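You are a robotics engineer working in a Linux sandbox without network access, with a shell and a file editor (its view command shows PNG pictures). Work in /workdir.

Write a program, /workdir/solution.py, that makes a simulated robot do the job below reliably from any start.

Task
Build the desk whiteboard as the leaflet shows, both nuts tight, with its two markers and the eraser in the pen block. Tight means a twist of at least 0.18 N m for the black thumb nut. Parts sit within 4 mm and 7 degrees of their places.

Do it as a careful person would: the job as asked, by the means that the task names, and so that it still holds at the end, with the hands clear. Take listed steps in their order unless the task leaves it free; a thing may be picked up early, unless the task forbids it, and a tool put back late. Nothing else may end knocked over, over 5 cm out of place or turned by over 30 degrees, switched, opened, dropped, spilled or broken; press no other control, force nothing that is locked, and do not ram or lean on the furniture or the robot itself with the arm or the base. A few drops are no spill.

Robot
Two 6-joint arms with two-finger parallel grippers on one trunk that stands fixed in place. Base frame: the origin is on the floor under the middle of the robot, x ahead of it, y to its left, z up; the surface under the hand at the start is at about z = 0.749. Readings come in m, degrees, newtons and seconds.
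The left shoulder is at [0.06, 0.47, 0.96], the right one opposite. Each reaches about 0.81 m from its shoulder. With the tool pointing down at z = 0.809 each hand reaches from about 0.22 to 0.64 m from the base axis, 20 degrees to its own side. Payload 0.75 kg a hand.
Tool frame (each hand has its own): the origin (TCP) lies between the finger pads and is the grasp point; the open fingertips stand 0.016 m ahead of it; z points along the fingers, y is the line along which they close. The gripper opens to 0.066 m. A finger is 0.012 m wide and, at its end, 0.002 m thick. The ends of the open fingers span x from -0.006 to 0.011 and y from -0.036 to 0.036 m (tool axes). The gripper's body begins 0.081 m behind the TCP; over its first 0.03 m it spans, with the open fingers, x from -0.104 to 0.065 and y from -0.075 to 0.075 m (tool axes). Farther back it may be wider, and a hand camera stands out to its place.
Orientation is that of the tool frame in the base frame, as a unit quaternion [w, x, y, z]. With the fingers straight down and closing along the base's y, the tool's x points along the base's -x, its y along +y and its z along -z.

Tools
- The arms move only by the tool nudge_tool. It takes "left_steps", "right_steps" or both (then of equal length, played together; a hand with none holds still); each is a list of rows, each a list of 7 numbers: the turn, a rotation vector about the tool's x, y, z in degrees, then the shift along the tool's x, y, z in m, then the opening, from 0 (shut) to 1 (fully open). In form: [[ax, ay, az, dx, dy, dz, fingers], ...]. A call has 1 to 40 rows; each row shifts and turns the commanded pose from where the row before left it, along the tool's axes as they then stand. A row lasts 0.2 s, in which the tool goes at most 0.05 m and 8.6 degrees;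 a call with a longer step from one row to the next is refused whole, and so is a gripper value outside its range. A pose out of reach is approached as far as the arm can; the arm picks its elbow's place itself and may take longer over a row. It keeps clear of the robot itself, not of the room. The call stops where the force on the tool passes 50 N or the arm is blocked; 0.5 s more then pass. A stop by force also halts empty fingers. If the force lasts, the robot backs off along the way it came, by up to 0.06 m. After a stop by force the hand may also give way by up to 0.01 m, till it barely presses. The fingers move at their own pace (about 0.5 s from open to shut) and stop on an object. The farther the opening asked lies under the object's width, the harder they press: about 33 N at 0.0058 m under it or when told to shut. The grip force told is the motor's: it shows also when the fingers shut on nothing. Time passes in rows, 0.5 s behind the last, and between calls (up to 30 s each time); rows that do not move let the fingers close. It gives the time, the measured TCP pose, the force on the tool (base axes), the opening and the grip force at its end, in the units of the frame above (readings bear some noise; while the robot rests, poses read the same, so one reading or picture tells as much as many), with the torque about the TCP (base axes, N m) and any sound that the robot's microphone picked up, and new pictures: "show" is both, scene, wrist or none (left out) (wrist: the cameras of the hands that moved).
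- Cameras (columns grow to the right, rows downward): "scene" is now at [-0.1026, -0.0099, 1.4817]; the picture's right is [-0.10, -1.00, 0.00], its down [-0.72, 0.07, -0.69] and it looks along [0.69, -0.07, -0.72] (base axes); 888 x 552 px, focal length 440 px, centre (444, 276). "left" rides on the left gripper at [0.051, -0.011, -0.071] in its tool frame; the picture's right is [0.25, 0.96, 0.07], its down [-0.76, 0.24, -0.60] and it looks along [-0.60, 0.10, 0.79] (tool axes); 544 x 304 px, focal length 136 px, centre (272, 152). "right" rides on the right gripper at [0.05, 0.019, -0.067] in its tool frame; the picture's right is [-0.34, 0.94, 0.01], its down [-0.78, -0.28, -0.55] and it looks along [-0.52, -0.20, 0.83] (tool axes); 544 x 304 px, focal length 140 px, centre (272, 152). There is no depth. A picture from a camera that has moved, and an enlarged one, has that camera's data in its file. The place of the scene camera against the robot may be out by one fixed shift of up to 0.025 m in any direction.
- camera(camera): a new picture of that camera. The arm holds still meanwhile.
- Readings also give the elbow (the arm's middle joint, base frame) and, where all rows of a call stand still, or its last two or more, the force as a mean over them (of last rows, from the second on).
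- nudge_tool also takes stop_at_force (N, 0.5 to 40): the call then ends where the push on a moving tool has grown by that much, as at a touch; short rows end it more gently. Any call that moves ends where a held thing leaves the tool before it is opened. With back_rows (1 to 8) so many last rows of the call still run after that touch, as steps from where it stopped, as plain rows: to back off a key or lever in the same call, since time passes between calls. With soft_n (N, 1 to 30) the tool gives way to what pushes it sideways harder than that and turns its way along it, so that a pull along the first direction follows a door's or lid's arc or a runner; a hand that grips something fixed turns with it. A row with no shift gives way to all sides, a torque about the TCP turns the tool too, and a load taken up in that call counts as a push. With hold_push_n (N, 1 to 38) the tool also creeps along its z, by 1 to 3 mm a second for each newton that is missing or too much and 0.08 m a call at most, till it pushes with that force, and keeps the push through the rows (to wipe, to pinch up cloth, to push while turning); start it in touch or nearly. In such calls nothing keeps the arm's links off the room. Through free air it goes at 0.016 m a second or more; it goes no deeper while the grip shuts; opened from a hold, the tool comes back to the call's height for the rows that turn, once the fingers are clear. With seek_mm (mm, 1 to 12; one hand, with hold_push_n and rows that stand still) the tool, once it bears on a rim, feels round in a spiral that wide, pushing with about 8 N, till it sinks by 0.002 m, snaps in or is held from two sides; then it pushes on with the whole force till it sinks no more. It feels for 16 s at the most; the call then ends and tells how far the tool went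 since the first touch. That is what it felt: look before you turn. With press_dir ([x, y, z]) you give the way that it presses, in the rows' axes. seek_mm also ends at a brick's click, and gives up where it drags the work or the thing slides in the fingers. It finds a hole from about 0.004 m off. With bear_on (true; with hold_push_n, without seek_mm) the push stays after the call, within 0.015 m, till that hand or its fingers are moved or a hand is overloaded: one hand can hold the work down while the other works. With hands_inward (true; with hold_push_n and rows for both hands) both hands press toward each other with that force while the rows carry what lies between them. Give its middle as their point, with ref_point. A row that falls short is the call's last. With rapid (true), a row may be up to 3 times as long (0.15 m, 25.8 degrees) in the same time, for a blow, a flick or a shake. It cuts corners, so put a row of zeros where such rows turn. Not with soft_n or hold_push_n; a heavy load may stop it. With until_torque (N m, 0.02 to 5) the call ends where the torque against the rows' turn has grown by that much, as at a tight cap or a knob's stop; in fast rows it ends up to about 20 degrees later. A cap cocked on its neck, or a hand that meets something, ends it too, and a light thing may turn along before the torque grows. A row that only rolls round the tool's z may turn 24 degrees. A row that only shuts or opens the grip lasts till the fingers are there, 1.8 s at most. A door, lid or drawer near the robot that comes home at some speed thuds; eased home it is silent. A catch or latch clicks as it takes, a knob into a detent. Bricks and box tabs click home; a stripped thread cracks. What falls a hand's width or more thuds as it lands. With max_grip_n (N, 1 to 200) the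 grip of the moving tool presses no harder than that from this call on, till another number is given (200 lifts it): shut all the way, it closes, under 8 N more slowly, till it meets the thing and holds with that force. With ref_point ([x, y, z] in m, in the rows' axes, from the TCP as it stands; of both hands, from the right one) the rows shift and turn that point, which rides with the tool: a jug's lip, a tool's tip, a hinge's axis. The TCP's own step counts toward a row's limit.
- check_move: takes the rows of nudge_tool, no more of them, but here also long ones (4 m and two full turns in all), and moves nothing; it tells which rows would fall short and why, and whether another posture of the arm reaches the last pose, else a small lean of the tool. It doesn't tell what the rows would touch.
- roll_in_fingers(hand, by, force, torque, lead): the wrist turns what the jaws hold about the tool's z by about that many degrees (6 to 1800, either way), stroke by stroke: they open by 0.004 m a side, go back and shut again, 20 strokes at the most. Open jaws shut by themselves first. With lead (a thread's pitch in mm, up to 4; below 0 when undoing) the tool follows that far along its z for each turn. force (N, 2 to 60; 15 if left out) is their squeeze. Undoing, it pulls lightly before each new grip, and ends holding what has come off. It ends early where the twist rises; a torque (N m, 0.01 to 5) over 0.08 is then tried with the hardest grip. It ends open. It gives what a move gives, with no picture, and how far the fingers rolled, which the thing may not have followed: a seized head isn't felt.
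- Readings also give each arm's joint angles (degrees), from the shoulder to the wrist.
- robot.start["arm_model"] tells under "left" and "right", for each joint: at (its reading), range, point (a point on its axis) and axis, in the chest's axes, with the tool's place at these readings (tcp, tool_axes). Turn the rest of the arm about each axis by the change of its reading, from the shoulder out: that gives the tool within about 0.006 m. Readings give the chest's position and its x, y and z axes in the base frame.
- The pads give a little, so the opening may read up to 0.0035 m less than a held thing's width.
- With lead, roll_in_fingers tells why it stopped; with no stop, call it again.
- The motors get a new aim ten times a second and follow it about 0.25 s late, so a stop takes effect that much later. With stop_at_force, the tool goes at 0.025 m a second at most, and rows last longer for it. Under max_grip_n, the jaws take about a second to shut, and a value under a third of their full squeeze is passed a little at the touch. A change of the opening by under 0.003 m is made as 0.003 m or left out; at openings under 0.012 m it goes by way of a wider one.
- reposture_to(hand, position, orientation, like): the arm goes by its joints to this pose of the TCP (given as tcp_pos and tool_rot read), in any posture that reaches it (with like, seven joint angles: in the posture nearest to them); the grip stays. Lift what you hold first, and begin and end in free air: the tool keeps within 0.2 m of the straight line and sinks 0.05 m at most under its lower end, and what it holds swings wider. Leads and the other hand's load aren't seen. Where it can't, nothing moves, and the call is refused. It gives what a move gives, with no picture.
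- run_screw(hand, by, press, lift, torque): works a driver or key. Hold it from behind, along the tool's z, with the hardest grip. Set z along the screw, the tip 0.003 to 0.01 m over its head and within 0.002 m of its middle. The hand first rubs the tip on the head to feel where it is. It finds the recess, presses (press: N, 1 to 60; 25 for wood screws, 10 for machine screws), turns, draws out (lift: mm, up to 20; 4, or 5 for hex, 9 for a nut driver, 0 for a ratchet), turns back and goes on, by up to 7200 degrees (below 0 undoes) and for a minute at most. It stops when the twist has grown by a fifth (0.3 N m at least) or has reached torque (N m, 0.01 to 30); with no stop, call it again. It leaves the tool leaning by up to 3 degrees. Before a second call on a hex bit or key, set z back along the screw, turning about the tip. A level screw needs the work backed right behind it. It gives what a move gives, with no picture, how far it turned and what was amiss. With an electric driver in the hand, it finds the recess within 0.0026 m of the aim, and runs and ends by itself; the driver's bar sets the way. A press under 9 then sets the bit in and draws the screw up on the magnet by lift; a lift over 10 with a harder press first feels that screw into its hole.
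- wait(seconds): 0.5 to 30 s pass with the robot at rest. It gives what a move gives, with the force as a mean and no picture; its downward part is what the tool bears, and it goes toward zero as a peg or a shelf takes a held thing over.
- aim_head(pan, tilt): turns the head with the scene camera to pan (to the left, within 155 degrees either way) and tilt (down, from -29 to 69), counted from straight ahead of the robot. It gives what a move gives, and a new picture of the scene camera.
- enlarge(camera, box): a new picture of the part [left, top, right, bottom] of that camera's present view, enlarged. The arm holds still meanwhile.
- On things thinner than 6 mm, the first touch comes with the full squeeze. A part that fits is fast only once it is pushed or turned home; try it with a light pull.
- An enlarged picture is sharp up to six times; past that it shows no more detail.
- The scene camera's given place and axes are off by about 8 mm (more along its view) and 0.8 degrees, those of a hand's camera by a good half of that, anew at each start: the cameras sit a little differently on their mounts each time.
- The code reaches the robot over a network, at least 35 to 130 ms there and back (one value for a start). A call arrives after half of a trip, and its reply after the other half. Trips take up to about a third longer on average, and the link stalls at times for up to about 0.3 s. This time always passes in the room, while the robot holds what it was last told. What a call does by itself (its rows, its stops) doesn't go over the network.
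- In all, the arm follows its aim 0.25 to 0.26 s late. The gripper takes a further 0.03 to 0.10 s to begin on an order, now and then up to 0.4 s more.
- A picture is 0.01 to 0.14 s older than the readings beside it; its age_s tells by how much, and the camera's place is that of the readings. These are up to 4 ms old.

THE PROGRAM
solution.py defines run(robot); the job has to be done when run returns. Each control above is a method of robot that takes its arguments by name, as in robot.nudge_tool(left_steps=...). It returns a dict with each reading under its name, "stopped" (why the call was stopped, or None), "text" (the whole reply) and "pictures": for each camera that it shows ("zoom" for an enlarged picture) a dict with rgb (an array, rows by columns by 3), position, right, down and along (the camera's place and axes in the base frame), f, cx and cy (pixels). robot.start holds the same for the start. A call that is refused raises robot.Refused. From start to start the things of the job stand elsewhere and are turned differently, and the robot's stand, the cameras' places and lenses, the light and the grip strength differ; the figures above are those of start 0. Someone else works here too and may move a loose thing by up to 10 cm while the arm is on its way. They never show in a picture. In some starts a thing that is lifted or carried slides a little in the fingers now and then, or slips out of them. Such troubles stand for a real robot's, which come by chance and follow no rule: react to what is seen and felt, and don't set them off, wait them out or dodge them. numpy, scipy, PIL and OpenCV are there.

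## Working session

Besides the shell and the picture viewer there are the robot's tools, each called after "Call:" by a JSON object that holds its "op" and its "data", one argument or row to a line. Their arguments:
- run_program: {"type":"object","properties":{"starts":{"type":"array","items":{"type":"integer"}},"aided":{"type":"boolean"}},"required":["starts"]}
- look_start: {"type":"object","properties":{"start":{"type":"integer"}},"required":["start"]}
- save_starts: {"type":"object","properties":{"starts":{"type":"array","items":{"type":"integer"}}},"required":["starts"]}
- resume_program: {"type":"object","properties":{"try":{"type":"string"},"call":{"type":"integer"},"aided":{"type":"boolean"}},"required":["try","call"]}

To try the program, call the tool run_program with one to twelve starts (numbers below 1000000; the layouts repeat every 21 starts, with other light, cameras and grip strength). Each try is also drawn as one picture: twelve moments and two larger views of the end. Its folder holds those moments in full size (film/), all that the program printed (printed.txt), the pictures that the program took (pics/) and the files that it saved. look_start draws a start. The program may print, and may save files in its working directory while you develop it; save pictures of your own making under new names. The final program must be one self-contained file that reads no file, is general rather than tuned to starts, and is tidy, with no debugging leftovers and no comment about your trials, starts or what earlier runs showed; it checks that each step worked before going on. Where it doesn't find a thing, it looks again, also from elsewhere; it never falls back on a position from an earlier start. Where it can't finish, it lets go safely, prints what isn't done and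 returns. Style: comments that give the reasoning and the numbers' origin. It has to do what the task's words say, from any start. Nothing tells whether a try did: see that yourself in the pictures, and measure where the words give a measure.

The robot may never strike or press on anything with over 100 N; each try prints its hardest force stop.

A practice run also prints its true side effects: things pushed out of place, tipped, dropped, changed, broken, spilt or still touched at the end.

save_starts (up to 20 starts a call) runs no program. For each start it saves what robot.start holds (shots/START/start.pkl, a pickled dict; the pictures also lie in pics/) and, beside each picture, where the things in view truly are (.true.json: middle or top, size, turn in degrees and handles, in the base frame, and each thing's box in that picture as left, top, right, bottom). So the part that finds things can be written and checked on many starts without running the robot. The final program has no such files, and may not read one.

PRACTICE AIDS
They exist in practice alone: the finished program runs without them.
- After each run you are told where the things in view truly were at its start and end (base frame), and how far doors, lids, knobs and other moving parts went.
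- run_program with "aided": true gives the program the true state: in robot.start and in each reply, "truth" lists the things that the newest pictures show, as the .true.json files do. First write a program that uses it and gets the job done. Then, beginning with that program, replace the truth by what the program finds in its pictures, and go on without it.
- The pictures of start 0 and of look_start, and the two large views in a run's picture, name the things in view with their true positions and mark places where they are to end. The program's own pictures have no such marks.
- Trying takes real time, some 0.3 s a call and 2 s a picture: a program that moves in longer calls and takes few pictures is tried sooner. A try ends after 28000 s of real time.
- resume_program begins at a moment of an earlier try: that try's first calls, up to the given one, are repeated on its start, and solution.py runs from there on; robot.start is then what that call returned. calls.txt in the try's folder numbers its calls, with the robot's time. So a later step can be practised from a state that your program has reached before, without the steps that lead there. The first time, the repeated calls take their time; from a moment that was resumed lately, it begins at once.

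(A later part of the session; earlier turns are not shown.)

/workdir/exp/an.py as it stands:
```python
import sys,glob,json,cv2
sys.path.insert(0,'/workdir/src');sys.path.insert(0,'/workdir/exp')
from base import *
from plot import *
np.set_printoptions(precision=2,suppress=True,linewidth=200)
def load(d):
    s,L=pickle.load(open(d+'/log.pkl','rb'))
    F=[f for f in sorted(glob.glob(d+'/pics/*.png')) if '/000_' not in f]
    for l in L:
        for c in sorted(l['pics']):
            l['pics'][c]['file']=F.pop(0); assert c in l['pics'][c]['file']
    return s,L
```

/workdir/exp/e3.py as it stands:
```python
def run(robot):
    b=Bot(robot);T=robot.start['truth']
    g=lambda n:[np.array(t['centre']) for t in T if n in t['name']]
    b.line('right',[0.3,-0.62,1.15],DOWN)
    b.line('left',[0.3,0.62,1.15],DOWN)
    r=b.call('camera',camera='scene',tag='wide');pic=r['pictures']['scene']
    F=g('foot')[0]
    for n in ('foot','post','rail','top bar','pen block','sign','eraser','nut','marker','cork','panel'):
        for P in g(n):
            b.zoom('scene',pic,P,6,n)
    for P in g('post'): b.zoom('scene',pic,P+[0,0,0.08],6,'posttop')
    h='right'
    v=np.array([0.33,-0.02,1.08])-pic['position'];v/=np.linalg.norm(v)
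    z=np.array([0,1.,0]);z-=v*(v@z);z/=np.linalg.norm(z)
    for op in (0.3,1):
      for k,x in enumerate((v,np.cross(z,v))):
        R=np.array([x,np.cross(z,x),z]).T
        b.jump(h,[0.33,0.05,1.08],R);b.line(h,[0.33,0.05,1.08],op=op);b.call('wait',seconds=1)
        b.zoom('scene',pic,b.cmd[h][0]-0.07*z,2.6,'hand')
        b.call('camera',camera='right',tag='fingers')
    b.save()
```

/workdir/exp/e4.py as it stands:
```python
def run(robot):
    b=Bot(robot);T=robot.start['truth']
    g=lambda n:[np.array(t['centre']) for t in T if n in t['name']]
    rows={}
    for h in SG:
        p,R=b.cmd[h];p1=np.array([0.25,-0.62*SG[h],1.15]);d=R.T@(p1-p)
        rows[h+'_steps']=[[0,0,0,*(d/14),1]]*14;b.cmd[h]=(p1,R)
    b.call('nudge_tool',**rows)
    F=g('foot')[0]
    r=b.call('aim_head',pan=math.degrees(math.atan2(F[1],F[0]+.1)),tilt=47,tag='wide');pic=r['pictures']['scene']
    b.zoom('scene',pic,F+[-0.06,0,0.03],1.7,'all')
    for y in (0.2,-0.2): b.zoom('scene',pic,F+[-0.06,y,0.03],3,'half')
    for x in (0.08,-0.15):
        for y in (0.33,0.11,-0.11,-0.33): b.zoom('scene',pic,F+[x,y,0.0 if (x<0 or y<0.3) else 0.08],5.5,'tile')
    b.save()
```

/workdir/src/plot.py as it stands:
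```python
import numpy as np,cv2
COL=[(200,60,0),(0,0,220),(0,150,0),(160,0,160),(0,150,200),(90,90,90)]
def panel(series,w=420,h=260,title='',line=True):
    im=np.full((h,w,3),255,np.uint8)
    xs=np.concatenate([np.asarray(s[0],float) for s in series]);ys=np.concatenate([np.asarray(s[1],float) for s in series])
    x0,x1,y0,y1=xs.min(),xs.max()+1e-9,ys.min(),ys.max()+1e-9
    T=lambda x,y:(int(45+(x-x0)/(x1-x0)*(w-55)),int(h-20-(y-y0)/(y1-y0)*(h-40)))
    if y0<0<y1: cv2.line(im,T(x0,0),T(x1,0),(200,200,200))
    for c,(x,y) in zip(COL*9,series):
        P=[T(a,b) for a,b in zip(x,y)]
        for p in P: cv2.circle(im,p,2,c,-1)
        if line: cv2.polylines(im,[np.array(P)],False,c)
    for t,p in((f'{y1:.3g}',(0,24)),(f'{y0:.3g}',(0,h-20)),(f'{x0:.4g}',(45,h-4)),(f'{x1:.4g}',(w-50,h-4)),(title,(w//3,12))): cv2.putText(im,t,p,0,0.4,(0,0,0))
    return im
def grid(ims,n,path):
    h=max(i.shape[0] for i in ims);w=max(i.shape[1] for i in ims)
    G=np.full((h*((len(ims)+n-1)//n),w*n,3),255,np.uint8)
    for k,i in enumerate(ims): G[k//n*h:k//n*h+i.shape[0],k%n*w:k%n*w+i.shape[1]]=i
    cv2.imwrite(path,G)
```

Call:
{"op": "run_program", "data": {
  "starts": [12,34,14,15,16,17,18,19],
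  "aided": true
}}

```text
start 12: the program ran to its end; ended at 6 s after 13 calls; force stops 0; side effects: none; picture: runs/009_start12/film.png
truly, at the start (base frame, m): grooved post middle [0.463, 0.276, 0.867], turned -84.0 degrees; grooved post middle [0.388, 0.268, 0.867], turned 4.0 degrees; cross rail middle [0.371, 0.229, 0.776], turned 179.0 degrees; cork strip middle [0.429, -0.317, 0.78], turned 6.0 degrees; cross rail middle [0.395, 0.164, 0.78], turned -169.0 degrees; white panel middle [0.435, -0.378, 0.813], turned 166.0 degrees; top bar middle [0.379, 0.128, 0.779], turned -167.0 degrees; yellow sign middle [0.327, -0.055, 0.781], turned 76.0 degrees; pen block middle [0.233, -0.021, 0.775], turned -94.0 degrees; slim blue marker middle [0.313, 0.261, 0.82], turned 6.0 degrees; slim red marker middle [0.252, 0.254, 0.82], turned 127.0 degrees; green eraser middle [0.406, -0.449, 0.775], turned 60.0 degrees; black thumb nut middle [0.364, -0.139, 0.771], turned -7.0 degrees; black thumb nut middle [0.383, -0.234, 0.771], turned 19.0 degrees; framing board middle [0.403, -0.063, 0.773], turned -84.0 degrees; memo board foot middle [0.459, -0.057, 0.784], turned -84.0 degrees
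truly, at the end (base frame, m): grooved post middle [0.463, 0.276, 0.867], turned -84.0 degrees; grooved post middle [0.388, 0.268, 0.867], turned 4.0 degrees; cross rail middle [0.371, 0.229, 0.776], turned 179.0 degrees; cork strip middle [0.429, -0.317, 0.78], turned 6.0 degrees; cross rail middle [0.395, 0.164, 0.78], turned -169.0 degrees; white panel middle [0.435, -0.378, 0.813], turned 166.0 degrees; top bar middle [0.379, 0.128, 0.779], turned -167.0 degrees; yellow sign middle [0.327, -0.055, 0.781], turned 76.0 degrees; pen block middle [0.233, -0.021, 0.775], turned -94.0 degrees; slim blue marker middle [0.313, 0.261, 0.82], turned 6.0 degrees; slim red marker middle [0.252, 0.254, 0.82], turned 127.0 degrees; green eraser middle [0.406, -0.449, 0.775], turned 60.0 degrees; black thumb nut middle [0.364, -0.139, 0.771], turned -7.0 degrees; black thumb nut middle [0.383, -0.234, 0.771], turned 19.0 degrees; plus key middle [0.463, 0.7, 0.771], slid to -0.0 (shut 0.0, open 0.002); equals key middle [0.453, 0.727, 0.771], slid to -0.0 (shut 0.0, open 0.002)
truly, parts that move: plus key slides from 0 (shut) to 2 (open) mm: -0 at the start, -0 to -0 on the way, -0 at the end; equals key slides from 0 (shut) to 2 (open) mm: -0 at the start, -0 to -0 on the way, -0 at the end

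start 34: the program ran to its end; ended at 5 s after 13 calls; force stops 0; side effects: none; picture: runs/009_start34/film.png
truly, at the start (base frame, m): grooved post middle [0.534, 0.303, 0.874], turned -170.0 degrees; grooved post middle [0.455, 0.294, 0.874], turned -82.0 degrees; cross rail middle [0.441, 0.25, 0.779], turned -3.0 degrees; cork strip middle [0.508, -0.318, 0.783], turned -173.0 degrees; cross rail middle [0.439, 0.195, 0.783], turned 173.0 degrees; white panel middle [0.515, -0.382, 0.818], turned -173.0 degrees; top bar middle [0.451, 0.118, 0.782], turned -171.0 degrees; yellow sign middle [0.335, -0.174, 0.772], turned -143.0 degrees; pen block middle [0.359, -0.025, 0.78], turned -100.0 degrees; slim blue marker middle [0.312, 0.277, 0.825], turned 73.0 degrees; slim red marker middle [0.376, 0.284, 0.825], turned 128.0 degrees; green eraser middle [0.466, -0.243, 0.782], turned -160.0 degrees; black thumb nut middle [0.64, -0.201, 0.773], turned 76.0 degrees; framing board middle [0.476, -0.053, 0.775], turned -83.0 degrees; memo board foot middle [0.535, -0.046, 0.787], turned -83.0 degrees
truly, at the end (base frame, m): grooved post middle [0.534, 0.303, 0.874], turned -170.0 degrees; grooved post middle [0.455, 0.294, 0.874], turned -82.0 degrees; cross rail middle [0.441, 0.25, 0.779], turned -3.0 degrees; cork strip middle [0.508, -0.318, 0.783], turned -173.0 degrees; cross rail middle [0.439, 0.195, 0.783], turned 173.0 degrees; white panel middle [0.515, -0.382, 0.818], turned -173.0 degrees; top bar middle [0.451, 0.118, 0.782], turned -171.0 degrees; yellow sign middle [0.335, -0.174, 0.772], turned -143.0 degrees; pen block middle [0.359, -0.025, 0.78], turned -100.0 degrees; slim blue marker middle [0.312, 0.277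, 0.825], turned 73.0 degrees; slim red marker middle [0.376, 0.284, 0.825], turned 128.0 degrees; green eraser middle [0.466, -0.243, 0.782], turned -160.0 degrees; black thumb nut middle [0.64, -0.201, 0.773], turned 76.0 degrees; clear key middle [0.445, 0.771, 0.773], slid to -0.0 (shut 0.0, open 0.002); zero key middle [0.465, 0.751, 0.773], slid to -0.0 (shut 0.0, open 0.002)
truly, parts that move: clear key slides from 0 (shut) to 2 (open) mm: -0 at the start, -0 to -0 on the way, -0 at the end; zero key slides from 0 (shut) to 2 (open) mm: -0 at the start, -0 to -0 on the way, -0 at the end

start 14: the program ran to its end; ended at 5 s after 13 calls; force stops 0; side effects: none; picture: runs/009_start14/film.png
truly, at the start (base frame, m): grooved post middle [0.571, 0.266, 0.858], turned -87.0 degrees; grooved post middle [0.495, 0.261, 0.858], turned -176.0 degrees; cross rail middle [0.475, 0.217, 0.77], turned -178.0 degrees; cork strip middle [0.507, -0.351, 0.77], turned -179.0 degrees; cross rail middle [0.462, 0.168, 0.77], turned 170.0 degrees; white panel middle [0.518, -0.392, 0.804], turned -176.0 degrees; top bar middle [0.497, 0.111, 0.769], turned -178.0 degrees; yellow sign middle [0.386, -0.243, 0.775], turned 94.0 degrees; pen block middle [0.394, -0.079, 0.767], turned -71.0 degrees; slim blue marker middle [0.357, 0.253, 0.811], turned 44.0 degrees; slim red marker middle [0.418, 0.256, 0.811], turned -128.0 degrees; green eraser middle [0.623, -0.272, 0.769], turned -166.0 degrees; black thumb nut middle [0.54, -0.461, 0.752], turned -141.0 degrees; framing board middle [0.497, -0.073, 0.763], turned -86.0 degrees; memo board foot middle [0.554, -0.069, 0.774], turned -86.0 degrees
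truly, at the end (base frame, m): grooved post middle [0.571, 0.266, 0.858], turned -87.0 degrees; grooved post middle [0.495, 0.261, 0.858], turned -176.0 degrees; cross rail middle [0.475, 0.217, 0.77], turned -178.0 degrees; cork strip middle [0.507, -0.351, 0.77], turned -179.0 degrees; cross rail middle [0.462, 0.168, 0.77], turned 170.0 degrees; white panel middle [0.518, -0.392, 0.804], turned -176.0 degrees; top bar middle [0.497, 0.111, 0.769], turned -178.0 degrees; yellow sign middle [0.386, -0.243, 0.775], turned 94.0 degrees; pen block middle [0.394, -0.079, 0.767], turned -71.0 degrees; slim blue marker middle [0.357, 0.253, 0.811], turned 44.0 degrees; slim red marker middle [0.418, 0.256, 0.811], turned -128.0 degrees; green eraser middle [0.623, -0.272, 0.769], turned -166.0 degrees; black thumb nut middle [0.668, -0.181, 0.754], turned -91.0 degrees; black thumb nut middle [0.54, -0.461, 0.752], turned -141.0 degrees

start 15: the program ran to its end; ended at 6 s after 13 calls; force stops 0; side effects: none; picture: runs/009_start15/film.png
truly, at the start (base frame, m): grooved post middle [0.547, 0.4, 0.857], turned -85.0 degrees; grooved post middle [0.446, 0.401, 0.857], turned -169.0 degrees; cross rail middle [0.432, 0.339, 0.769], turned -172.0 degrees; cork strip middle [0.499, -0.196, 0.769], turned -175.0 degrees; cross rail middle [0.451, 0.278, 0.769], turned 8.0 degrees; white panel middle [0.504, -0.258, 0.802], turned -175.0 degrees; top bar middle [0.45, 0.234, 0.768], turned -171.0 degrees; yellow sign middle [0.408, -0.167, 0.77], turned -154.0 degrees; pen block middle [0.369, 0.101, 0.766], turned -78.0 degrees; slim blue marker middle [0.333, 0.383, 0.81], turned -91.0 degrees; slim red marker middle [0.395, 0.388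, 0.81], turned 119.0 degrees; green eraser middle [0.428, -0.103, 0.768], turned 30.0 degrees; black thumb nut middle [0.534, -0.229, 0.76], turned 81.0 degrees; black thumb nut middle [0.426, 0.163, 0.76], turned 83.0 degrees; framing board middle [0.478, 0.06, 0.762], turned -85.0 degrees; memo board foot middle [0.535, 0.065, 0.772], turned -85.0 degrees
truly, at the end (base frame, m): grooved post middle [0.547, 0.4, 0.857], turned -85.0 degrees; grooved post middle [0.446, 0.401, 0.857], turned -169.0 degrees; cross rail middle [0.432, 0.339, 0.769], turned -172.0 degrees; cork strip middle [0.499, -0.196, 0.769], turned -175.0 degrees; cross rail middle [0.451, 0.278, 0.769], turned 8.0 degrees; white panel middle [0.504, -0.258, 0.802], turned -175.0 degrees; top bar middle [0.45, 0.234, 0.768], turned -171.0 degrees; yellow sign middle [0.408, -0.167, 0.77], turned -154.0 degrees; pen block middle [0.369, 0.101, 0.766], turned -78.0 degrees; slim blue marker middle [0.333, 0.383, 0.81], turned -91.0 degrees; slim red marker middle [0.395, 0.388, 0.81], turned 119.0 degrees; green eraser middle [0.428, -0.103, 0.768], turned 30.0 degrees; black thumb nut middle [0.534, -0.229, 0.76], turned 81.0 degrees; black thumb nut middle [0.426, 0.163, 0.76], turned 83.0 degrees

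start 16: the program ran to its end; ended at 6 s after 13 calls; force stops 0; side effects: none; picture: runs/009_start16/film.png
truly, at the start (base frame, m): grooved post middle [0.462, 0.439, 0.862], turned -82.0 degrees; grooved post middle [0.416, 0.427, 0.862], turned -174.0 degrees; cross rail middle [0.39, 0.36, 0.775], turned -171.0 degrees; cork strip middle [0.462, -0.158, 0.775], turned -174.0 degrees; cross rail middle [0.408, 0.321, 0.775], turned -174.0 degrees; white panel middle [0.469, -0.219, 0.808], turned 7.0 degrees; top bar middle [0.403, 0.281, 0.774], turned -179.0 degrees; yellow sign middle [0.365, -0.107, 0.776], turned -66.0 degrees; pen block middle [0.289, 0.112, 0.772], turned 120.0 degrees; slim blue marker middle [0.34, 0.419, 0.815], turned 137.0 degrees; slim red marker middle [0.279, 0.412, 0.815], turned -75.0 degrees; green eraser middle [0.451, -0.124, 0.774], turned -158.0 degrees; black thumb nut middle [0.366, -0.256, 0.766], turned -86.0 degrees; framing board middle [0.434, 0.096, 0.768], turned -84.0 degrees; memo board foot middle [0.49, 0.102, 0.778], turned -84.0 degrees; whiteboard leaflet middle [0.697, 0.264, 0.883], turned -85.0 degrees
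truly, at the end (base frame, m): grooved post middle [0.462, 0.439, 0.862], turned -82.0 degrees; grooved post middle [0.416, 0.427, 0.862], turned -174.0 degrees; cross rail middle [0.39, 0.36, 0.775], turned -171.0 degrees; cork strip middle [0.462, -0.158, 0.775], turned -174.0 degrees; cross rail middle [0.408, 0.321, 0.775], turned -174.0 degrees; white panel middle [0.469, -0.219, 0.808], turned 7.0 degrees; top bar middle [0.403, 0.281, 0.774], turned -179.0 degrees; yellow sign middle [0.365, -0.107, 0.776], turned -66.0 degrees; pen block middle [0.289, 0.112, 0.772], turned 120.0 degrees; slim blue marker middle [0.34, 0.419, 0.815], turned 137.0 degrees; slim red marker middle [0.279, 0.412, 0.815], turned -75.0 degrees; green eraser middle [0.451, -0.124, 0.774], turned -158.0 degrees; black thumb nut middle [0.366, -0.256, 0.766], turned -86.0 degrees

start 17: the program ran to its end; ended at 5 s after 13 calls; force stops 0; side effects: none; picture: runs/009_start17/film.png
truly, at the start (base frame, m): grooved post middle [0.575, 0.244, 0.854], turned 180.0 degrees; grooved post middle [0.499, 0.244, 0.854], turned -1.0 degrees; cross rail middle [0.464, 0.177, 0.767], turned -4.0 degrees; cork strip middle [0.461, -0.336, 0.767], turned 166.0 degrees; cross rail middle [0.48, 0.141, 0.767], turned 180.0 degrees; white panel middle [0.48, -0.402, 0.8], turned 180.0 degrees; top bar middle [0.46, 0.08, 0.766], turned -176.0 degrees; yellow sign middle [0.45, -0.282, 0.768], turned 160.0 degrees; pen block middle [0.394, -0.049, 0.764], turned -91.0 degrees; slim blue marker middle [0.362, 0.245, 0.807], turned -10.0 degrees; slim red marker middle [0.424, 0.245, 0.807], turned -80.0 degrees; green eraser middle [0.619, -0.37, 0.766], turned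 82.0 degrees; black thumb nut middle [0.638, -0.209, 0.753], turned -63.0 degrees; framing board middle [0.48, -0.086, 0.76], turned -90.0 degrees; memo board foot middle [0.537, -0.086, 0.771], turned -90.0 degrees
truly, at the end (base frame, m): grooved post middle [0.575, 0.244, 0.854], turned 180.0 degrees; grooved post middle [0.499, 0.244, 0.854], turned -1.0 degrees; cross rail middle [0.464, 0.177, 0.767], turned -4.0 degrees; cork strip middle [0.461, -0.336, 0.767], turned 166.0 degrees; cross rail middle [0.48, 0.141, 0.767], turned 180.0 degrees; white panel middle [0.48, -0.402, 0.8], turned 180.0 degrees; top bar middle [0.46, 0.08, 0.766], turned -176.0 degrees; yellow sign middle [0.45, -0.282, 0.768], turned 160.0 degrees; pen block middle [0.394, -0.049, 0.764], turned -91.0 degrees; slim blue marker middle [0.362, 0.245, 0.807], turned -10.0 degrees; slim red marker middle [0.424, 0.245, 0.807], turned -80.0 degrees; green eraser middle [0.619, -0.37, 0.766], turned 82.0 degrees; black thumb nut middle [0.638, -0.209, 0.753], turned -63.0 degrees

start 18: the program ran to its end; ended at 5 s after 13 calls; force stops 0; side effects: none; picture: runs/009_start18/film.png
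truly, at the start (base frame, m): grooved post middle [0.486, 0.329, 0.857], turned 98.0 degrees; grooved post middle [0.383, 0.316, 0.857], turned -178.0 degrees; cross rail middle [0.391, 0.264, 0.767], turned -168.0 degrees; cork strip middle [0.455, -0.28, 0.768], turned -174.0 degrees; cross rail middle [0.395, 0.225, 0.767], turned -166.0 degrees; white panel middle [0.462, -0.343, 0.802], turned -174.0 degrees; top bar middle [0.413, 0.153, 0.766], turned -172.0 degrees; yellow sign middle [0.251, -0.027, 0.751], turned -95.0 degrees; pen block middle [0.367, 0.023, 0.764], turned -86.0 degrees; slim blue marker middle [0.332, 0.312, 0.809], turned -124.0 degrees; slim red marker middle [0.269, 0.305, 0.809], turned 23.0 degrees; green eraser middle [0.307, -0.34, 0.766], turned -166.0 degrees; black thumb nut middle [0.611, -0.157, 0.749], turned -7.0 degrees; framing board middle [0.427, -0.02, 0.76], turned -84.0 degrees; memo board foot middle [0.485, -0.013, 0.771], turned -84.0 degrees; whiteboard leaflet middle [0.706, 0.132, 0.875], turned -81.0 degrees
truly, at the end (base frame, m): grooved post middle [0.486, 0.329, 0.857], turned 98.0 degrees; grooved post middle [0.383, 0.316, 0.857], turned -178.0 degrees; cross rail middle [0.391, 0.264, 0.767], turned -168.0 degrees; cork strip middle [0.455, -0.28, 0.768], turned -174.0 degrees; cross rail middle [0.395, 0.225, 0.767], turned -166.0 degrees; white panel middle [0.462, -0.343, 0.802], turned -174.0 degrees; top bar middle [0.413, 0.153, 0.766], turned -172.0 degrees; yellow sign middle [0.251, -0.027, 0.751], turned -95.0 degrees; pen block middle [0.367, 0.023, 0.764], turned -86.0 degrees; slim blue marker middle [0.332, 0.312, 0.809], turned -124.0 degrees; slim red marker middle [0.269, 0.305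, 0.809], turned 23.0 degrees; green eraser middle [0.307, -0.34, 0.766], turned -166.0 degrees; black thumb nut middle [0.611, -0.157, 0.749], turned -7.0 degrees; black thumb nut middle [0.537, -0.396, 0.749], turned -135.0 degrees; plus key middle [0.431, 0.749, 0.758], slid to -0.0 (shut 0.0, open 0.002)
truly, parts that move: plus key slides from 0 (shut) to 2 (open) mm: -0 at the start, -0 to -0 on the way, -0 at the end

start 19: the program ran to its end; ended at 7 s after 13 calls; force stops 0; side effects: none; picture: runs/009_start19/film.png
truly, at the start (base frame, m): grooved post middle [0.639, 0.225, 0.868], turned -6.0 degrees; grooved post middle [0.561, 0.233, 0.868], turned -7.0 degrees; cross rail middle [0.519, 0.167, 0.778], turned 177.0 degrees; cork strip middle [0.477, -0.369, 0.778], turned 174.0 degrees; cross rail middle [0.53, 0.128, 0.778], turned 174.0 degrees; white panel middle [0.47, -0.433, 0.812], turned 174.0 degrees; top bar middle [0.539, 0.068, 0.777], turned 176.0 degrees; yellow sign middle [0.437, -0.392, 0.779], turned 168.0 degrees; pen block middle [0.398, -0.061, 0.775], turned -116.0 degrees; slim blue marker middle [0.42, 0.248, 0.82], turned 27.0 degrees; slim red marker middle [0.483, 0.241, 0.82], turned 10.0 degrees; green eraser middle [0.417, -0.465, 0.777], turned -131.0 degrees; black thumb nut middle [0.398, -0.183, 0.768], turned 172.0 degrees; framing board middle [0.505, -0.106, 0.77], turned -96.0 degrees; memo board foot middle [0.564, -0.113, 0.782], turned -96.0 degrees
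truly, at the end (base frame, m): grooved post middle [0.639, 0.225, 0.868], turned -6.0 degrees; grooved post middle [0.561, 0.233, 0.868], turned -7.0 degrees; cross rail middle [0.519, 0.167, 0.778], turned 177.0 degrees; cork strip middle [0.477, -0.369, 0.778], turned 174.0 degrees; cross rail middle [0.53, 0.128, 0.778], turned 174.0 degrees; white panel middle [0.47, -0.433, 0.812], turned 174.0 degrees; top bar middle [0.539, 0.068, 0.777], turned 176.0 degrees; yellow sign middle [0.437, -0.392, 0.779], turned 168.0 degrees; pen block middle [0.398, -0.061, 0.775], turned -116.0 degrees; slim blue marker middle [0.42, 0.248, 0.82], turned 27.0 degrees; slim red marker middle [0.483, 0.241, 0.82], turned 10.0 degrees; green eraser middle [0.417, -0.465, 0.777], turned -131.0 degrees; black thumb nut middle [0.64, -0.407, 0.761], turned -79.0 degrees; black thumb nut middle [0.398, -0.183, 0.768], turned 172.0 degrees
```

```bash
cd /workdir
ls -l --time-style=full-iso runs/008*/log.pkl | cut -c30-; df -h . | tail -1; du -sh runs
```

```text
8 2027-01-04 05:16:41.758141113 +0000 runs/008_start0/log.pkl
4 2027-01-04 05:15:03.719768205 +0000 runs/008_start1/log.pkl
2 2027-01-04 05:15:58.884917698 +0000 runs/008_start10/log.pkl
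5 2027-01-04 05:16:28.016897404 +0000 runs/008_start11/log.pkl
6 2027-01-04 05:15:19.194470929 +0000 runs/008_start2/log.pkl
7 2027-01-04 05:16:37.551772162 +0000 runs/008_start3/log.pkl
5 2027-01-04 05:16:49.491772666 +0000 runs/008_start4/log.pkl
1 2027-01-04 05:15:17.818591355 +0000 runs/008_start5/log.pkl
2 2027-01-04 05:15:13.401778866 +0000 runs/008_start6/log.pkl
9 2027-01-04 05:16:03.334030270 +0000 runs/008_start7/log.pkl
8 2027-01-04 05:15:54.663770353 +0000 runs/008_start8/log.pkl
7 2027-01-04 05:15:41.879234004 +0000 runs/008_start9/log.pkl
/dev/vda        252G  1.8G   80G   3% /
299M	runs
```

```bash
cd /workdir; cat > src/a_geometry.py <<'E'
import itertools
import math

import cv2
import numpy as np
from scipy.spatial.transform import Rotation

cv2.setNumThreads(1)

# ----------------------------------------------------------------------------
# Geometry. Lengths are in mm and angles in radians, except at the robot's
# interface. A pose is a 4x4 matrix; a twist is (shift, rotation vector) in
# world axes, about the origin of the pose that it is applied to.
# ----------------------------------------------------------------------------
DEG = math.pi / 180
EX, EY, EZ = np.eye(3)


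def rx(a):
    c, s = math.cos(a), math.sin(a)
    return np.array([[1.0, 0, 0], [0, c, -s], [0, s, c]])


def ry(a):
    c, s = math.cos(a), math.sin(a)
    return np.array([[c, 0, s], [0, 1.0, 0], [-s, 0, c]])


def rz(a):
    c, s = math.cos(a), math.sin(a)
    return np.array([[c, -s, 0], [s, c, 0], [0, 0, 1.0]])


def rotation(v):
    return cv2.Rodrigues(np.asarray(v, float))[0]


def rotation_vector(R):
    return Rotation.from_matrix(R).as_rotvec()


def unit(v):
    return v / (np.linalg.norm(v, axis=-1, keepdims=True) + 1e-12)


def norm(v):
    return float(np.linalg.norm(v))


def pose(p=(0, 0, 0), R=None):
    T = np.eye(4)
    T[:3, 3] = p
    if R is not None:
        T[:3, :3] = R
    return T


def inverse(T):
    return pose(-T[:3, :3].T @ T[:3, 3], T[:3, :3].T)


def apply(T, points):
    return np.asarray(points) @ T[:3, :3].T + T[:3, 3]


def shifted(T, by):
    return pose(T[:3, 3] + by, T[:3, :3])


def twisted(T, twist):
    return pose(T[:3, 3] + twist[:3], rotation(twist[3:]) @ T[:3, :3])


def twist_between(A, B):
    return np.r_[B[:3, 3] - A[:3, 3], rotation_vector(B[:3, :3] @ A[:3, :3].T)]


def turned_about(T, point, R):
    return pose(point + R @ (T[:3, 3] - point), R @ T[:3, :3])


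def heading(T):
    return math.atan2(T[1, 0] - T[0, 1], T[0, 0] + T[1, 1])


def spread(mm, degrees):
    """Covariance of a twist from standard deviations (one for all axes, or three)."""
    return np.diag(np.r_[np.ones(3) * mm, np.ones(3) * degrees * DEG] ** 2 + 1e-12)


class Shape:
    """A thing as the cameras see it (short edge pieces) and as it takes up room (boxes, rods)."""

    PIECE = 1.5

    def __init__(self, scale=1.0):
        self.scale = scale
        self.pieces, self.boxes, self.rods = [], [], []

    def _add(self, points, along, reach, radius=0.0, sides=(EZ * 0, EZ * 0)):
        # A piece: middle, direction, half length, radius of its rounding, the two faces
        # that the rounding joins, its number of siblings and a lot for thinning them out.
        n = len(points)
        lot = (0.618 * np.arange(n) + 0.1) % 1
        s = self.scale
        self.pieces.append(np.column_stack([
            points * s, np.broadcast_to(along, (n, 3)), np.broadcast_to(reach, n) * s,
            np.full(n, radius * s), np.tile(np.r_[sides], (n, 1)), np.full(n, n), lot]))

    def edge(self, a, b, radius=0.0, sides=(EZ * 0, EZ * 0)):
        a, b = np.array(a, float), np.array(b, float)
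        length = norm(b - a)
        n = max(1, int(length / self.PIECE - 0.5))
        t = (np.arange(n) + 1) / (n + 1)
        for r in ((radius, -radius) if radius else (0.0,)):
            self._add(a + t[:, None] * (b - a), (b - a) / length,
                      np.minimum(t, 1 - t) * length * 0.8, r, sides)

    def ring(self, x, y, z, radius):
        n = max(12, int(2 * math.pi * radius / self.PIECE))
        a = 2 * math.pi * np.arange(n) / n
        out = np.column_stack([np.cos(a), np.sin(a), 0 * a])
        self._add(radius * out + (x, y, z), np.cross(EZ, out), 0.2 * radius)

    def outline(self, corners, z):
        for a, b in zip(corners, corners[1:] + corners[:1]):
            self.edge((*a, z), (*b, z))

    def opening(self, x, y, z, wide, long):
        self.outline([(x + i * wide / 2, y + j * long / 2) for i, j in ((-1, -1), (1, -1), (1, 1), (-1, 1))], z)

    def prism(self, corners, z0, z1):
        self.outline(corners, z0)
        self.outline(corners, z1)
        for c in corners:
            self.edge((*c, z0), (*c, z1))

    def solid(self, x, y, z0, z1, wide, long, radius=0.0):
        self.boxes.append(np.array([x, y, (z0 + z1) / 2, wide / 2, long / 2, (z1 - z0) / 2, radius]) * self.scale)

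    def box(self, x, y, z0, z1, wide, long, radius=0.0):
        self.solid(x, y, z0, z1, wide, long, radius)
        middle = np.array([x, y, (z0 + z1) / 2])
        half = np.diag([wide / 2 - radius, long / 2 - radius, (z1 - z0) / 2 - radius])
        for k, i, j in itertools.product(range(3), (-1, 1), (-1, 1)):
            u, v = i * half[(k + 1) % 3], j * half[(k + 2) % 3]
            self.edge(middle + u + v - half[k], middle + u + v + half[k], radius, (unit(u), unit(v)))

    def rod(self, x, y, z0, z1, radius, rings=(0, 1)):
        self.rods.append(np.array([x, y, z0, z1, radius]) * self.scale)
        self.edge((x, y, z0), (x, y, z1), radius)
        for k in rings:
            self.ring(x, y, (z0, z1)[k], radius)

    def done(self):
        self.pieces = np.vstack(self.pieces) if self.pieces else np.zeros((0, 16))
        self.boxes = np.array(self.boxes).reshape(-1, 7)
        self.rods = np.array(self.rods).reshape(-1, 5)
        x, y, z0, z1, r = self.rods.T
        # Every solid as a box (middle, half sizes), for the coarser questions of room.
        self.hulls = np.vstack([self.boxes[:, :6], np.column_stack([x, y, (z0 + z1) / 2, r, r, (z1 - z0) / 2])])
        self.low = (self.hulls[:, :3] - self.hulls[:, 3:]).min(0)
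        self.high = (self.hulls[:, :3] + self.hulls[:, 3:]).max(0)
        self.middle = (self.low + self.high) / 2
        self.corners = np.array(list(itertools.product(*zip(self.low, self.high))))
        return self

    def hides(self, eye, points, margin):
        """Which points (own frame) lie behind this shape from eye; margin grows the solids."""
        ray = points - eye
        ray[np.abs(ray) < 1e-9] = 1e-9

        def through(middle, half, ray):
            a, b = (middle - half - eye) / ray, (middle + half - eye) / ray
            return np.maximum(np.minimum(a, b).max(1), 0), np.minimum(np.maximum(a, b).min(1), 1)

        near = np.flatnonzero(np.less(*through(self.middle, self.high - self.middle + 1 + abs(margin), ray)))
        hidden = np.zeros(len(points), bool)
        if not len(near):
            return hidden
        ray = ray[near]
        for box in self.boxes:
            hidden[near] |= np.less(*through(box[:3], box[3:6] + margin - 0.33 * box[6], ray))
        for x, y, z0, z1, r in self.rods:
            enter, leave = through(np.array([x, y, (z0 + z1) / 2]), np.array([r, r, (z1 - z0) / 2]) + margin, ray)
            o = eye[:2] - (x, y)
            a, b = (ray[:, :2] ** 2).sum(1), ray[:, :2] @ o
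            root = np.sqrt(np.maximum(b * b - a * (o @ o - (r + margin) ** 2), 0))
            hidden[near] |= np.maximum(enter, (-b - root) / a) < np.minimum(leave, (-b + root) / a)
        return hidden


class Body:
    """Something with a pose, possibly carried by another body. Cameras are bodies without a shape."""

    def __init__(self, name, shape=None, T=None, parent=None, margin=-0.06):
        self.name, self.shape, self.parent, self.margin = name, shape, parent, margin
        self.local = np.eye(4) if T is None else T

    @property
    def T(self):
        return self.local if self.parent is None else self.parent.T @ self.local

    @T.setter
    def T(self, T):
        self.local = T if self.parent is None else inverse(self.parent.T) @ T

    @property
    def middle(self):
        return apply(self.T, self.shape.middle)

    def attach(self, parent):
        T = self.T
        self.parent = parent
        self.T = T

    def chain(self):
        return [self] + (self.parent.chain() if self.parent else [])
E
cat > src/b_fitting.py <<'E'


# ----------------------------------------------------------------------------
# Fitting shapes to pictures. The read poses of hands and cameras are off by
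# millimetres and degrees, so all that has to be exact is measured by laying
# the parts' edges on the edges in (enlarged) pictures.
# ----------------------------------------------------------------------------
RANDOM = np.random.default_rng(0)


class Picture:
    def __init__(self, data, camera):
        self.camera = camera
        self.rgb = np.ascontiguousarray(data["rgb"], np.float32)
        self.f = data["f"]
        self.centre = np.array([data["cx"], data["cy"]]) - 0.5     # pixel middles lie at halves
        self.size = np.array(self.rgb.shape[1::-1])
        self.smooth = cv2.GaussianBlur(self.rgb, (0, 0), 0.7)
        # Most of a picture is plain, so the median slope measures its grain.
        slope = np.linalg.norm(self.smooth[::3, 2:] - self.smooth[::3, :-2], axis=2)
        self.grain = float(np.median(slope)) + 0.5

    def project(self, points):
        q = apply(inverse(self.camera.T), points)
        return self.centre + self.f * q[..., :2] / np.maximum(q[..., 2:], 1e-3), q[..., 2]

    def shows(self, points, border=0):
        uv, depth = self.project(points)
        return (depth > 10) & (uv > border).all(-1) & (uv < self.size - 1 - border).all(-1)

    def rays(self, uv):
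        q = (np.asarray(uv, float) - self.centre) / self.f
        return np.concatenate([q, np.ones_like(q[..., :1])], -1) @ self.camera.T[:3, :3].T

    def on_level(self, uv, z):
        eye, ray = self.camera.T[:3, 3], self.rays(uv)
        return eye + ray * (z - eye[2]) / np.minimum(ray[..., 2:], -1e-3)

    def sample(self, uv, image=None):
        flat = np.asarray(uv, np.float32).reshape(-1, uv.shape[-2], 2)
        out = cv2.remap(self.smooth if image is None else image, flat, None, cv2.INTER_LINEAR,
                        borderMode=cv2.BORDER_REPLICATE)
        return out.reshape(uv.shape[:-1] + out.shape[2:])


def unhidden(eye, points, bodies):
    clear = np.ones(len(points), bool)
    for body in bodies:
        back = inverse(body.T)
        left = np.flatnonzero(clear)
        clear[left] = ~body.shape.hides(apply(back, eye), apply(back, points[left]), body.margin)
    return clear


def edge_pieces(picture, body, others, spacing=9.0):
    """The pieces of a body's edges that a picture should show: point, direction, half length, weight."""
    T, eye = body.T, picture.camera.T[:3, 3]
    P = body.shape.pieces
    view = P[:, :3] - apply(inverse(T), eye)
    far = np.linalg.norm(view, axis=1)
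    across = np.cross(P[:, 3:6], view / far[:, None])
    slant = np.linalg.norm(across, axis=1)
    # Long edges are thinned more: the short ones alone fix a part along its length.
    keep = P[:, 15] < Shape.PIECE * slant * picture.f / far / (spacing * np.clip(P[:, 14] / 25, 0.4, 1.6))
    # A rounded edge shows where the line of sight grazes it, between its two faces.
    out = unit(across) * P[:, 7:8]
    keep &= ((out * P[:, 8:11]).sum(1) >= 0) & ((out * P[:, 11:14]).sum(1) >= 0) & (slant > 0.12)
    points = apply(T, P[:, :3] + out)
    keep &= picture.shows(points, 4)
    chosen = np.flatnonzero(keep)
    chosen = chosen[unhidden(eye, points[chosen], [body] + [b for b in others if b is not body])]
    P = P[chosen]
    return points[chosen], P[:, 3:6] @ T[:3, :3].T, P[:, 6], 1 / np.sqrt(1 + P[:, 14] / 60)


class Probes:
    """For each edge piece in a picture: the picture's edges that lie across from it."""

    CANDIDATES = 5

    def __init__(self, picture, body, others, free, spacing):
        self.picture, self.body = picture, body
        self.points, along, half, self.weight = edge_pieces(picture, body, others, spacing)
        C = picture.camera.T
        self.uv, depth = picture.project(self.points)
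        ahead = picture.project(self.points + 0.1 * along)[0] - self.uv
        self.half = np.minimum(half * np.linalg.norm(ahead, axis=1) / 0.1, 7.0)
        self.tangent = unit(ahead)
        self.normal = self.tangent @ np.array([[0.0, 1.0], [-1.0, 0.0]])
        tilt = ((self.uv - picture.centre) * self.normal).sum(1) / picture.f
        pull = (np.column_stack([self.normal, -tilt]) * (picture.f / depth)[:, None]) @ C[:3, :3].T
        self.jacobian = np.zeros((len(pull), 6 * len(free)))
        for k, node in enumerate(free):
            sign = (node in body.chain()) - (node in picture.camera.chain())
            lever = self.points - node.T[:3, 3]
            self.jacobian[:, 6 * k:6 * k + 6] = sign * np.hstack([pull, np.cross(lever, pull)])

    def search(self, reach):
        reach = int(min(max(reach, 4), 70)) + 4
        steps = np.arange(-reach - 1, reach + 2.0)
        taps = np.linspace(-1, 1, 7)[:, None, None] * (self.half[:, None] * self.tangent)
        uv = (self.uv + taps)[:, :, None] + steps[:, None] * self.normal[:, None]
        profile = self.picture.sample(uv).mean(0)
        slope = np.linalg.norm(profile[:, 2:] - profile[:, :-2], axis=2)
        before, here, after = slope[:, 2:-4], slope[:, 3:-3], slope[:, 4:-2]
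        # Edges of things are sharp and shadows soft: only what stands out of its surroundings counts.
        sharp = (here - 0.8 * np.minimum(slope[:, :-6], slope[:, 6:])) / self.picture.grain
        sharp = np.where((here > before) & (here >= after), sharp, 0) ** 2
        trust = sharp / (sharp + 2.5 * (4 / (1 + self.half))[:, None])
        offset = steps[4:-4] + 0.5 * (before - after) / np.minimum(before + after - 2 * here, -1e-6)
        best = np.argsort(-trust * np.exp(-0.7 * (steps[4:-4] / reach) ** 2), axis=1)[:, :self.CANDIDATES]
        self.offsets = np.clip(np.take_along_axis(offset, best, 1), -reach, reach)
        self.trust = np.take_along_axis(trust, best, 1)

    def agreement(self, blur=0.9):
        return (self.trust * np.exp(-0.5 * (self.offsets / blur) ** 2)).max(1)


def best_twists(probes, mean, cov, tries):
    """The twists that lay most edge pieces on edges: annealed soft matching from several guesses."""
    J, weight, offsets, trust = (np.concatenate([getattr(p, name) for p in probes]).astype(np.float32)
                                 for name in ("jacobian", "weight", "offsets", "trust"))
    information = np.linalg.inv(cov)
    wander = np.sqrt(((J @ cov) * J).sum(1))
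    rows = np.arange(len(J))

    def cost(x):
        return 0.5 * (((x - mean) @ information) * (x - mean)).sum(1)

    def matches(x, blur):
        miss = offsets - (x.astype(np.float32) @ J.T)[:, :, None]
        return trust * np.exp(-0.5 * np.minimum((miss / blur[:, None]) ** 2, 40))

    x = np.zeros((1, len(mean)))
    blurs = [np.full(len(J), b, np.float32) for b in (1.5, 1.0, 0.8)]
    if tries > 1:
        coarse = np.clip(0.3 * wander, 1.2, 9).astype(np.float32)
        steps = np.arange(-80, 81, dtype=np.float32)
        table = np.log1p((trust[:, None] * np.exp(-0.5 * np.minimum(
            ((offsets[:, None] - steps[:, None]) / coarse[:, None, None]) ** 2, 40))).max(2) / 0.4)
        guesses = mean + RANDOM.normal(size=(100 * tries, len(mean))) @ np.linalg.cholesky(cov).T
        few = rows[::1 + len(J) // 700]
        cells = np.clip(np.rint(guesses @ J[few].T).astype(int) + 80, 0, 160)
        x = np.vstack([x, guesses[np.argsort(-(table[few, cells] @ weight[few]))[:tries]]])
        blurs = [np.maximum(coarse * k, 0.9) for k in (1.3, 1, 1, 0.7, 0.7, 0.5, 0.35, 0.25, 0.15)] + blurs[1:]
    for blur in blurs:
        like = matches(x, blur)
        total = like.sum(2) + 1e-9
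        aim = (like * offsets).sum(2) / total
        grip = (weight * total / (total + 0.4) / blur ** 2).astype(float)
        H = (J.T * grip[:, None, :]) @ J + information
        x = np.linalg.solve(H, ((grip * aim) @ J + information @ mean)[..., None])[..., 0]
    best = np.argmax(np.log1p(matches(x, blurs[-1]).max(2) / 0.4) @ weight - cost(x))
    return x[best], np.linalg.inv(H[best])


class Fit:
    """Moves the bodies in priors ({body: covariance}) till the shapes of seen match the pictures."""

    def __init__(self, pictures, seen, others, priors, tries=12, rounds=3, spacing=9.0):
        self.free = list(priors)
        begin = [node.local.copy() for node in self.free]
        cov = np.zeros((6 * len(priors), 6 * len(priors)))
        for k, node in enumerate(self.free):
            cov[6 * k:6 * k + 6, 6 * k:6 * k + 6] = priors[node]
        self.cov = cov
        for n in range(rounds + 1):
            probes = [Probes(p, b, others, self.free, spacing) for p in pictures for b in seen]
            self.probes = [p for p in probes if len(p.uv)]
            wander = [np.sqrt(((p.jacobian @ cov) * p.jacobian).sum(1)).max() for p in self.probes]
            # While the first guess is far off, its linear picture of the matter is too: search twice.
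            wide = tries > 1 and (n == 0 or n == 1 and rounds > 2 and max(wander, default=0) > 10)
            for p, w in zip(self.probes, wander):
                p.search(2.5 * w / (1 + 2 * n) if wide else 4)
            if n == rounds or not self.probes or not self.free:
                break
            mean = np.concatenate([twist_between(node.T, (node.parent.T if node.parent else np.eye(4)) @ T)
                                   for node, T in zip(self.free, begin)])
            if wide and n:
                x, self.cov = best_twists(self.probes, 0 * mean, cov / 9, tries)
            else:
                x, self.cov = best_twists(self.probes, mean, cov, tries if wide else 1)
            for k, node in sorted(enumerate(self.free), key=lambda item: -len(item[1].chain())):
                node.T = twisted(node.T, x[6 * k:6 * k + 6])

    def support(self, body=None, camera=None):
        """The share of the edge pieces that lie on an edge, and their number."""
        probes = [p for p in self.probes if body in (None, p.body) and camera in (None, p.picture.camera)]
        if not probes:
            return 0.0, 0
        weight = np.concatenate([p.weight for p in probes])
        return float(np.concatenate([p.agreement() for p in probes]) @ weight / weight.sum()), len(weight)

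    def covariance(self, node):
        k = 6 * self.free.index(node)
        return self.cov[k:k + 6, k:k + 6]
E
cat > src/c_kit.py <<'E'


# ----------------------------------------------------------------------------
# The kit.
# ----------------------------------------------------------------------------
DIM = dict(plate=12, plate_r=2.5, sock_x=40, sock_y=120, sock_w=28, sock_in=21, sock_top=42, pin_x=-35, pin_y=85, pin_r=4, pin_top=26,
           board_t=9, board_x=-60, board_w=320, board_l=760)


def make_shapes(s):
    d = DIM
    shapes = {}
    foot = Shape(s)
    foot.box(0, 0, 0, d['plate'], 130, 300, d['plate_r'])
    for side in (-1, 1):
        foot.box(d['sock_x'], side * d['sock_y'], d['plate'], d['sock_top'], d['sock_w'], d['sock_w'])
        foot.opening(d['sock_x'], side * d['sock_y'], d['sock_top'], d['sock_in'], d['sock_in'])
        foot.rod(d['pin_x'], side * d['pin_y'], d['plate'], d['pin_top'], d['pin_r'], rings=(1,))
    shapes["foot"] = foot
    board = Shape(s)
    board.box(d['board_x'], 0, -d['board_t'], 0, d['board_w'], d['board_l'])
    shapes["board"] = board
    return {k: v.done() for k, v in shapes.items()}
E
cat > exp/dev.py <<'E'
import sys,glob,json,pickle,time,os
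sys.path.insert(0,'/workdir/src');sys.path.insert(0,'/workdir/exp')
from plot import panel,grid
for _f in sorted(glob.glob('/workdir/src/[a-h]_*.py')): exec(compile(open(_f).read(),_f,'exec'))
np.set_printoptions(precision=2,suppress=True,linewidth=200)
def load(d):
    s,L=pickle.load(open(d+'/log.pkl','rb'))
    F=[f for f in sorted(glob.glob(d+'/pics/*.png')) if '/000_' not in f]
    for l in L:
        for c in sorted(l['pics']):
            l['pics'][c]['file']=F.pop(0); assert c in l['pics'][c]['file']
    return s,L
def pdata(l):
    p=dict(list(l['pics'].values())[0]);p['rgb']=cv2.imread(p['file'])[...,::-1];return p
def camT(p):
    u,_,v=np.linalg.svd(np.array([p['right'],p['down'],p['along']]).T);return pose(np.array(p['position'])*1000,u@v)
def truth(s,L):
    T=[]
    for r in [s]+[l['r'] for l in L]:
        for t in r.get('truth',[]):
            if 'size' in t and not any(t['name']==u['name'] and t['centre']==u['centre'] for u in T): T.append(t)
    return T
def draw(fit,pic,k=1,gamma=0.7):
    im=np.clip(255*(pic.rgb[...,::-1]/255.)**gamma,0,255).astype(np.uint8);im=cv2.resize(im,None,fx=k,fy=k,interpolation=cv2.INTER_CUBIC)
    for p in fit.probes:
        if p.picture is pic:
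            for uv,a in zip(p.uv,p.agreement()):
                cv2.circle(im,tuple(int(x) for x in np.rint(((uv+.5)*k-.5)*8)),8,(0,255,0) if a>.5 else (0,200,255) if a>.2 else (0,0,255),-1,cv2.LINE_AA,3)
    return im
def rect(pic,T,x0,x1,y0,y1,z,k=6,step=10):
    # view of plane z (frame T): x up, y left
    Y,X=np.meshgrid(np.arange(y1,y0,-1/k),np.arange(x1,x0,-1/k))
    uv,_=pic.project(apply(T,np.stack([X,Y,X*0+z],-1)))
    im=cv2.remap(pic.rgb[...,::-1],uv.astype('f4'),None,cv2.INTER_CUBIC);im=np.clip(255*(np.clip(im,0,255)/255.)**0.6,0,255).astype(np.uint8)
    for x in range(int(x0//step*step),int(x1)+1,step):
        cv2.putText(im,str(x),(0,int((x1-x)*k)),0,.33,(255,255,0))
        for y in range(int(y0//step*step),int(y1)+1,step): cv2.circle(im,(int((y1-y)*k),int((x1-x)*k)),1,(0,0,255),-1)
    for y in range(int(y0//step*step),int(y1)+1,step): cv2.putText(im,str(y),(int((y1-y)*k)-8,10),0,.33,(255,255,0))
    return im
RUNS={int(d.split('start')[1]):d for d in glob.glob('/workdir/runs/00[89]_*')}
def scene_run(n):
    s,L=load(RUNS[n]);T=truth(s,L);f=[t for t in T if 'foot' in t['name']][0];sc=[t for t in T if 'framing' in t['name']][0]['size'][0]/.76
    F=pose([f['centre'][0]*1000,f['centre'][1]*1000,f['foot_top_z'][0]*1000],rz((f['yaw']+90)*DEG))
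    P=[l for l in L if l['pics']];cam=Body('scene',None,camT(pdata(P[0])))
    return sc,F,T,cam,[Picture(pdata(l),cam) for l in P]
E
python3 - <<'E'
exec(open('exp/dev.py').read())
for n in (8,3,0):
    sc,F,T,cam,P=scene_run(n);S=make_shapes(sc)
    foot=Body('foot',S['foot'],F);board=Body('board',S['board'],F);B=[foot,board];T0=cam.T
    t=time.time();f=Fit(P[1:2],B,B,{cam:spread(15,1)},30,4);print(time.time()-t,f.support(foot),f.support(board),twist_between(T0,cam.T))
    t=time.time();f=Fit(P[4:],B,B,{cam:spread(3,.2)});print(time.time()-t,f.support(foot),f.support(board),twist_between(T0,cam.T),[round(p.grain,1) for p in P])
    if n==8:
        Fs=F@np.diag([sc,sc,sc,1]);
        grid([draw(f,P[5]),draw(f,P[6])],2,'v/p.png')
        grid([rect(P[5],Fs,15,70,95,150,42),rect(P[5],Fs,-60,-10,60,110,26),rect(P[8],Fs,-220,70,130,380,10,3,20),rect(P[11],Fs,-220,70,-380,-130,14,3,20)][2:],2,'v/q.png')
E
```

```text
0.10024380683898926 (0.4854735552191121, 115) (0.6055754821280754, 147) [  9.31  -3.4  -10.86   0.01  -0.01  -0.  ]
0.1459202766418457 (0.3860656946619614, 599) (0.5044102261231128, 519) [17.93 -3.01 -8.62  0.01  0.   -0.  ] [3.2, 3.4, 3.2, 3.2, 3.0, 3.0, 2.9, 2.8, 2.9, 3.0, 2.9, 3.0]
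0.06766676902770996 (0.4771330903287296, 117) (0.9059254311910674, 152) [-7.02  3.17 -3.51  0.01  0.    0.02]
0.15288925170898438 (0.44839505192929663, 562) (0.6900896964796011, 664) [3.11 5.18 1.68 0.01 0.02 0.01] [1.8, 1.9, 1.8, 1.7, 1.7, 1.6, 1.5, 1.6, 1.6, 1.6, 1.6, 1.6]
0.060243844985961914 (0.45391541114029815, 133) (0.6790020319787602, 166) [  4.58  10.09 -20.13   0.01  -0.     0.01]
0.14457488059997559 (0.37676003747065306, 543) (0.5668254111597733, 552) [ 12.66  12.53 -18.59   0.     0.01   0.01] [1.7, 1.8, 1.8, 1.7, 1.5, 1.4, 1.4, 1.4, 1.5, 1.5, 1.5, 1.6]
```

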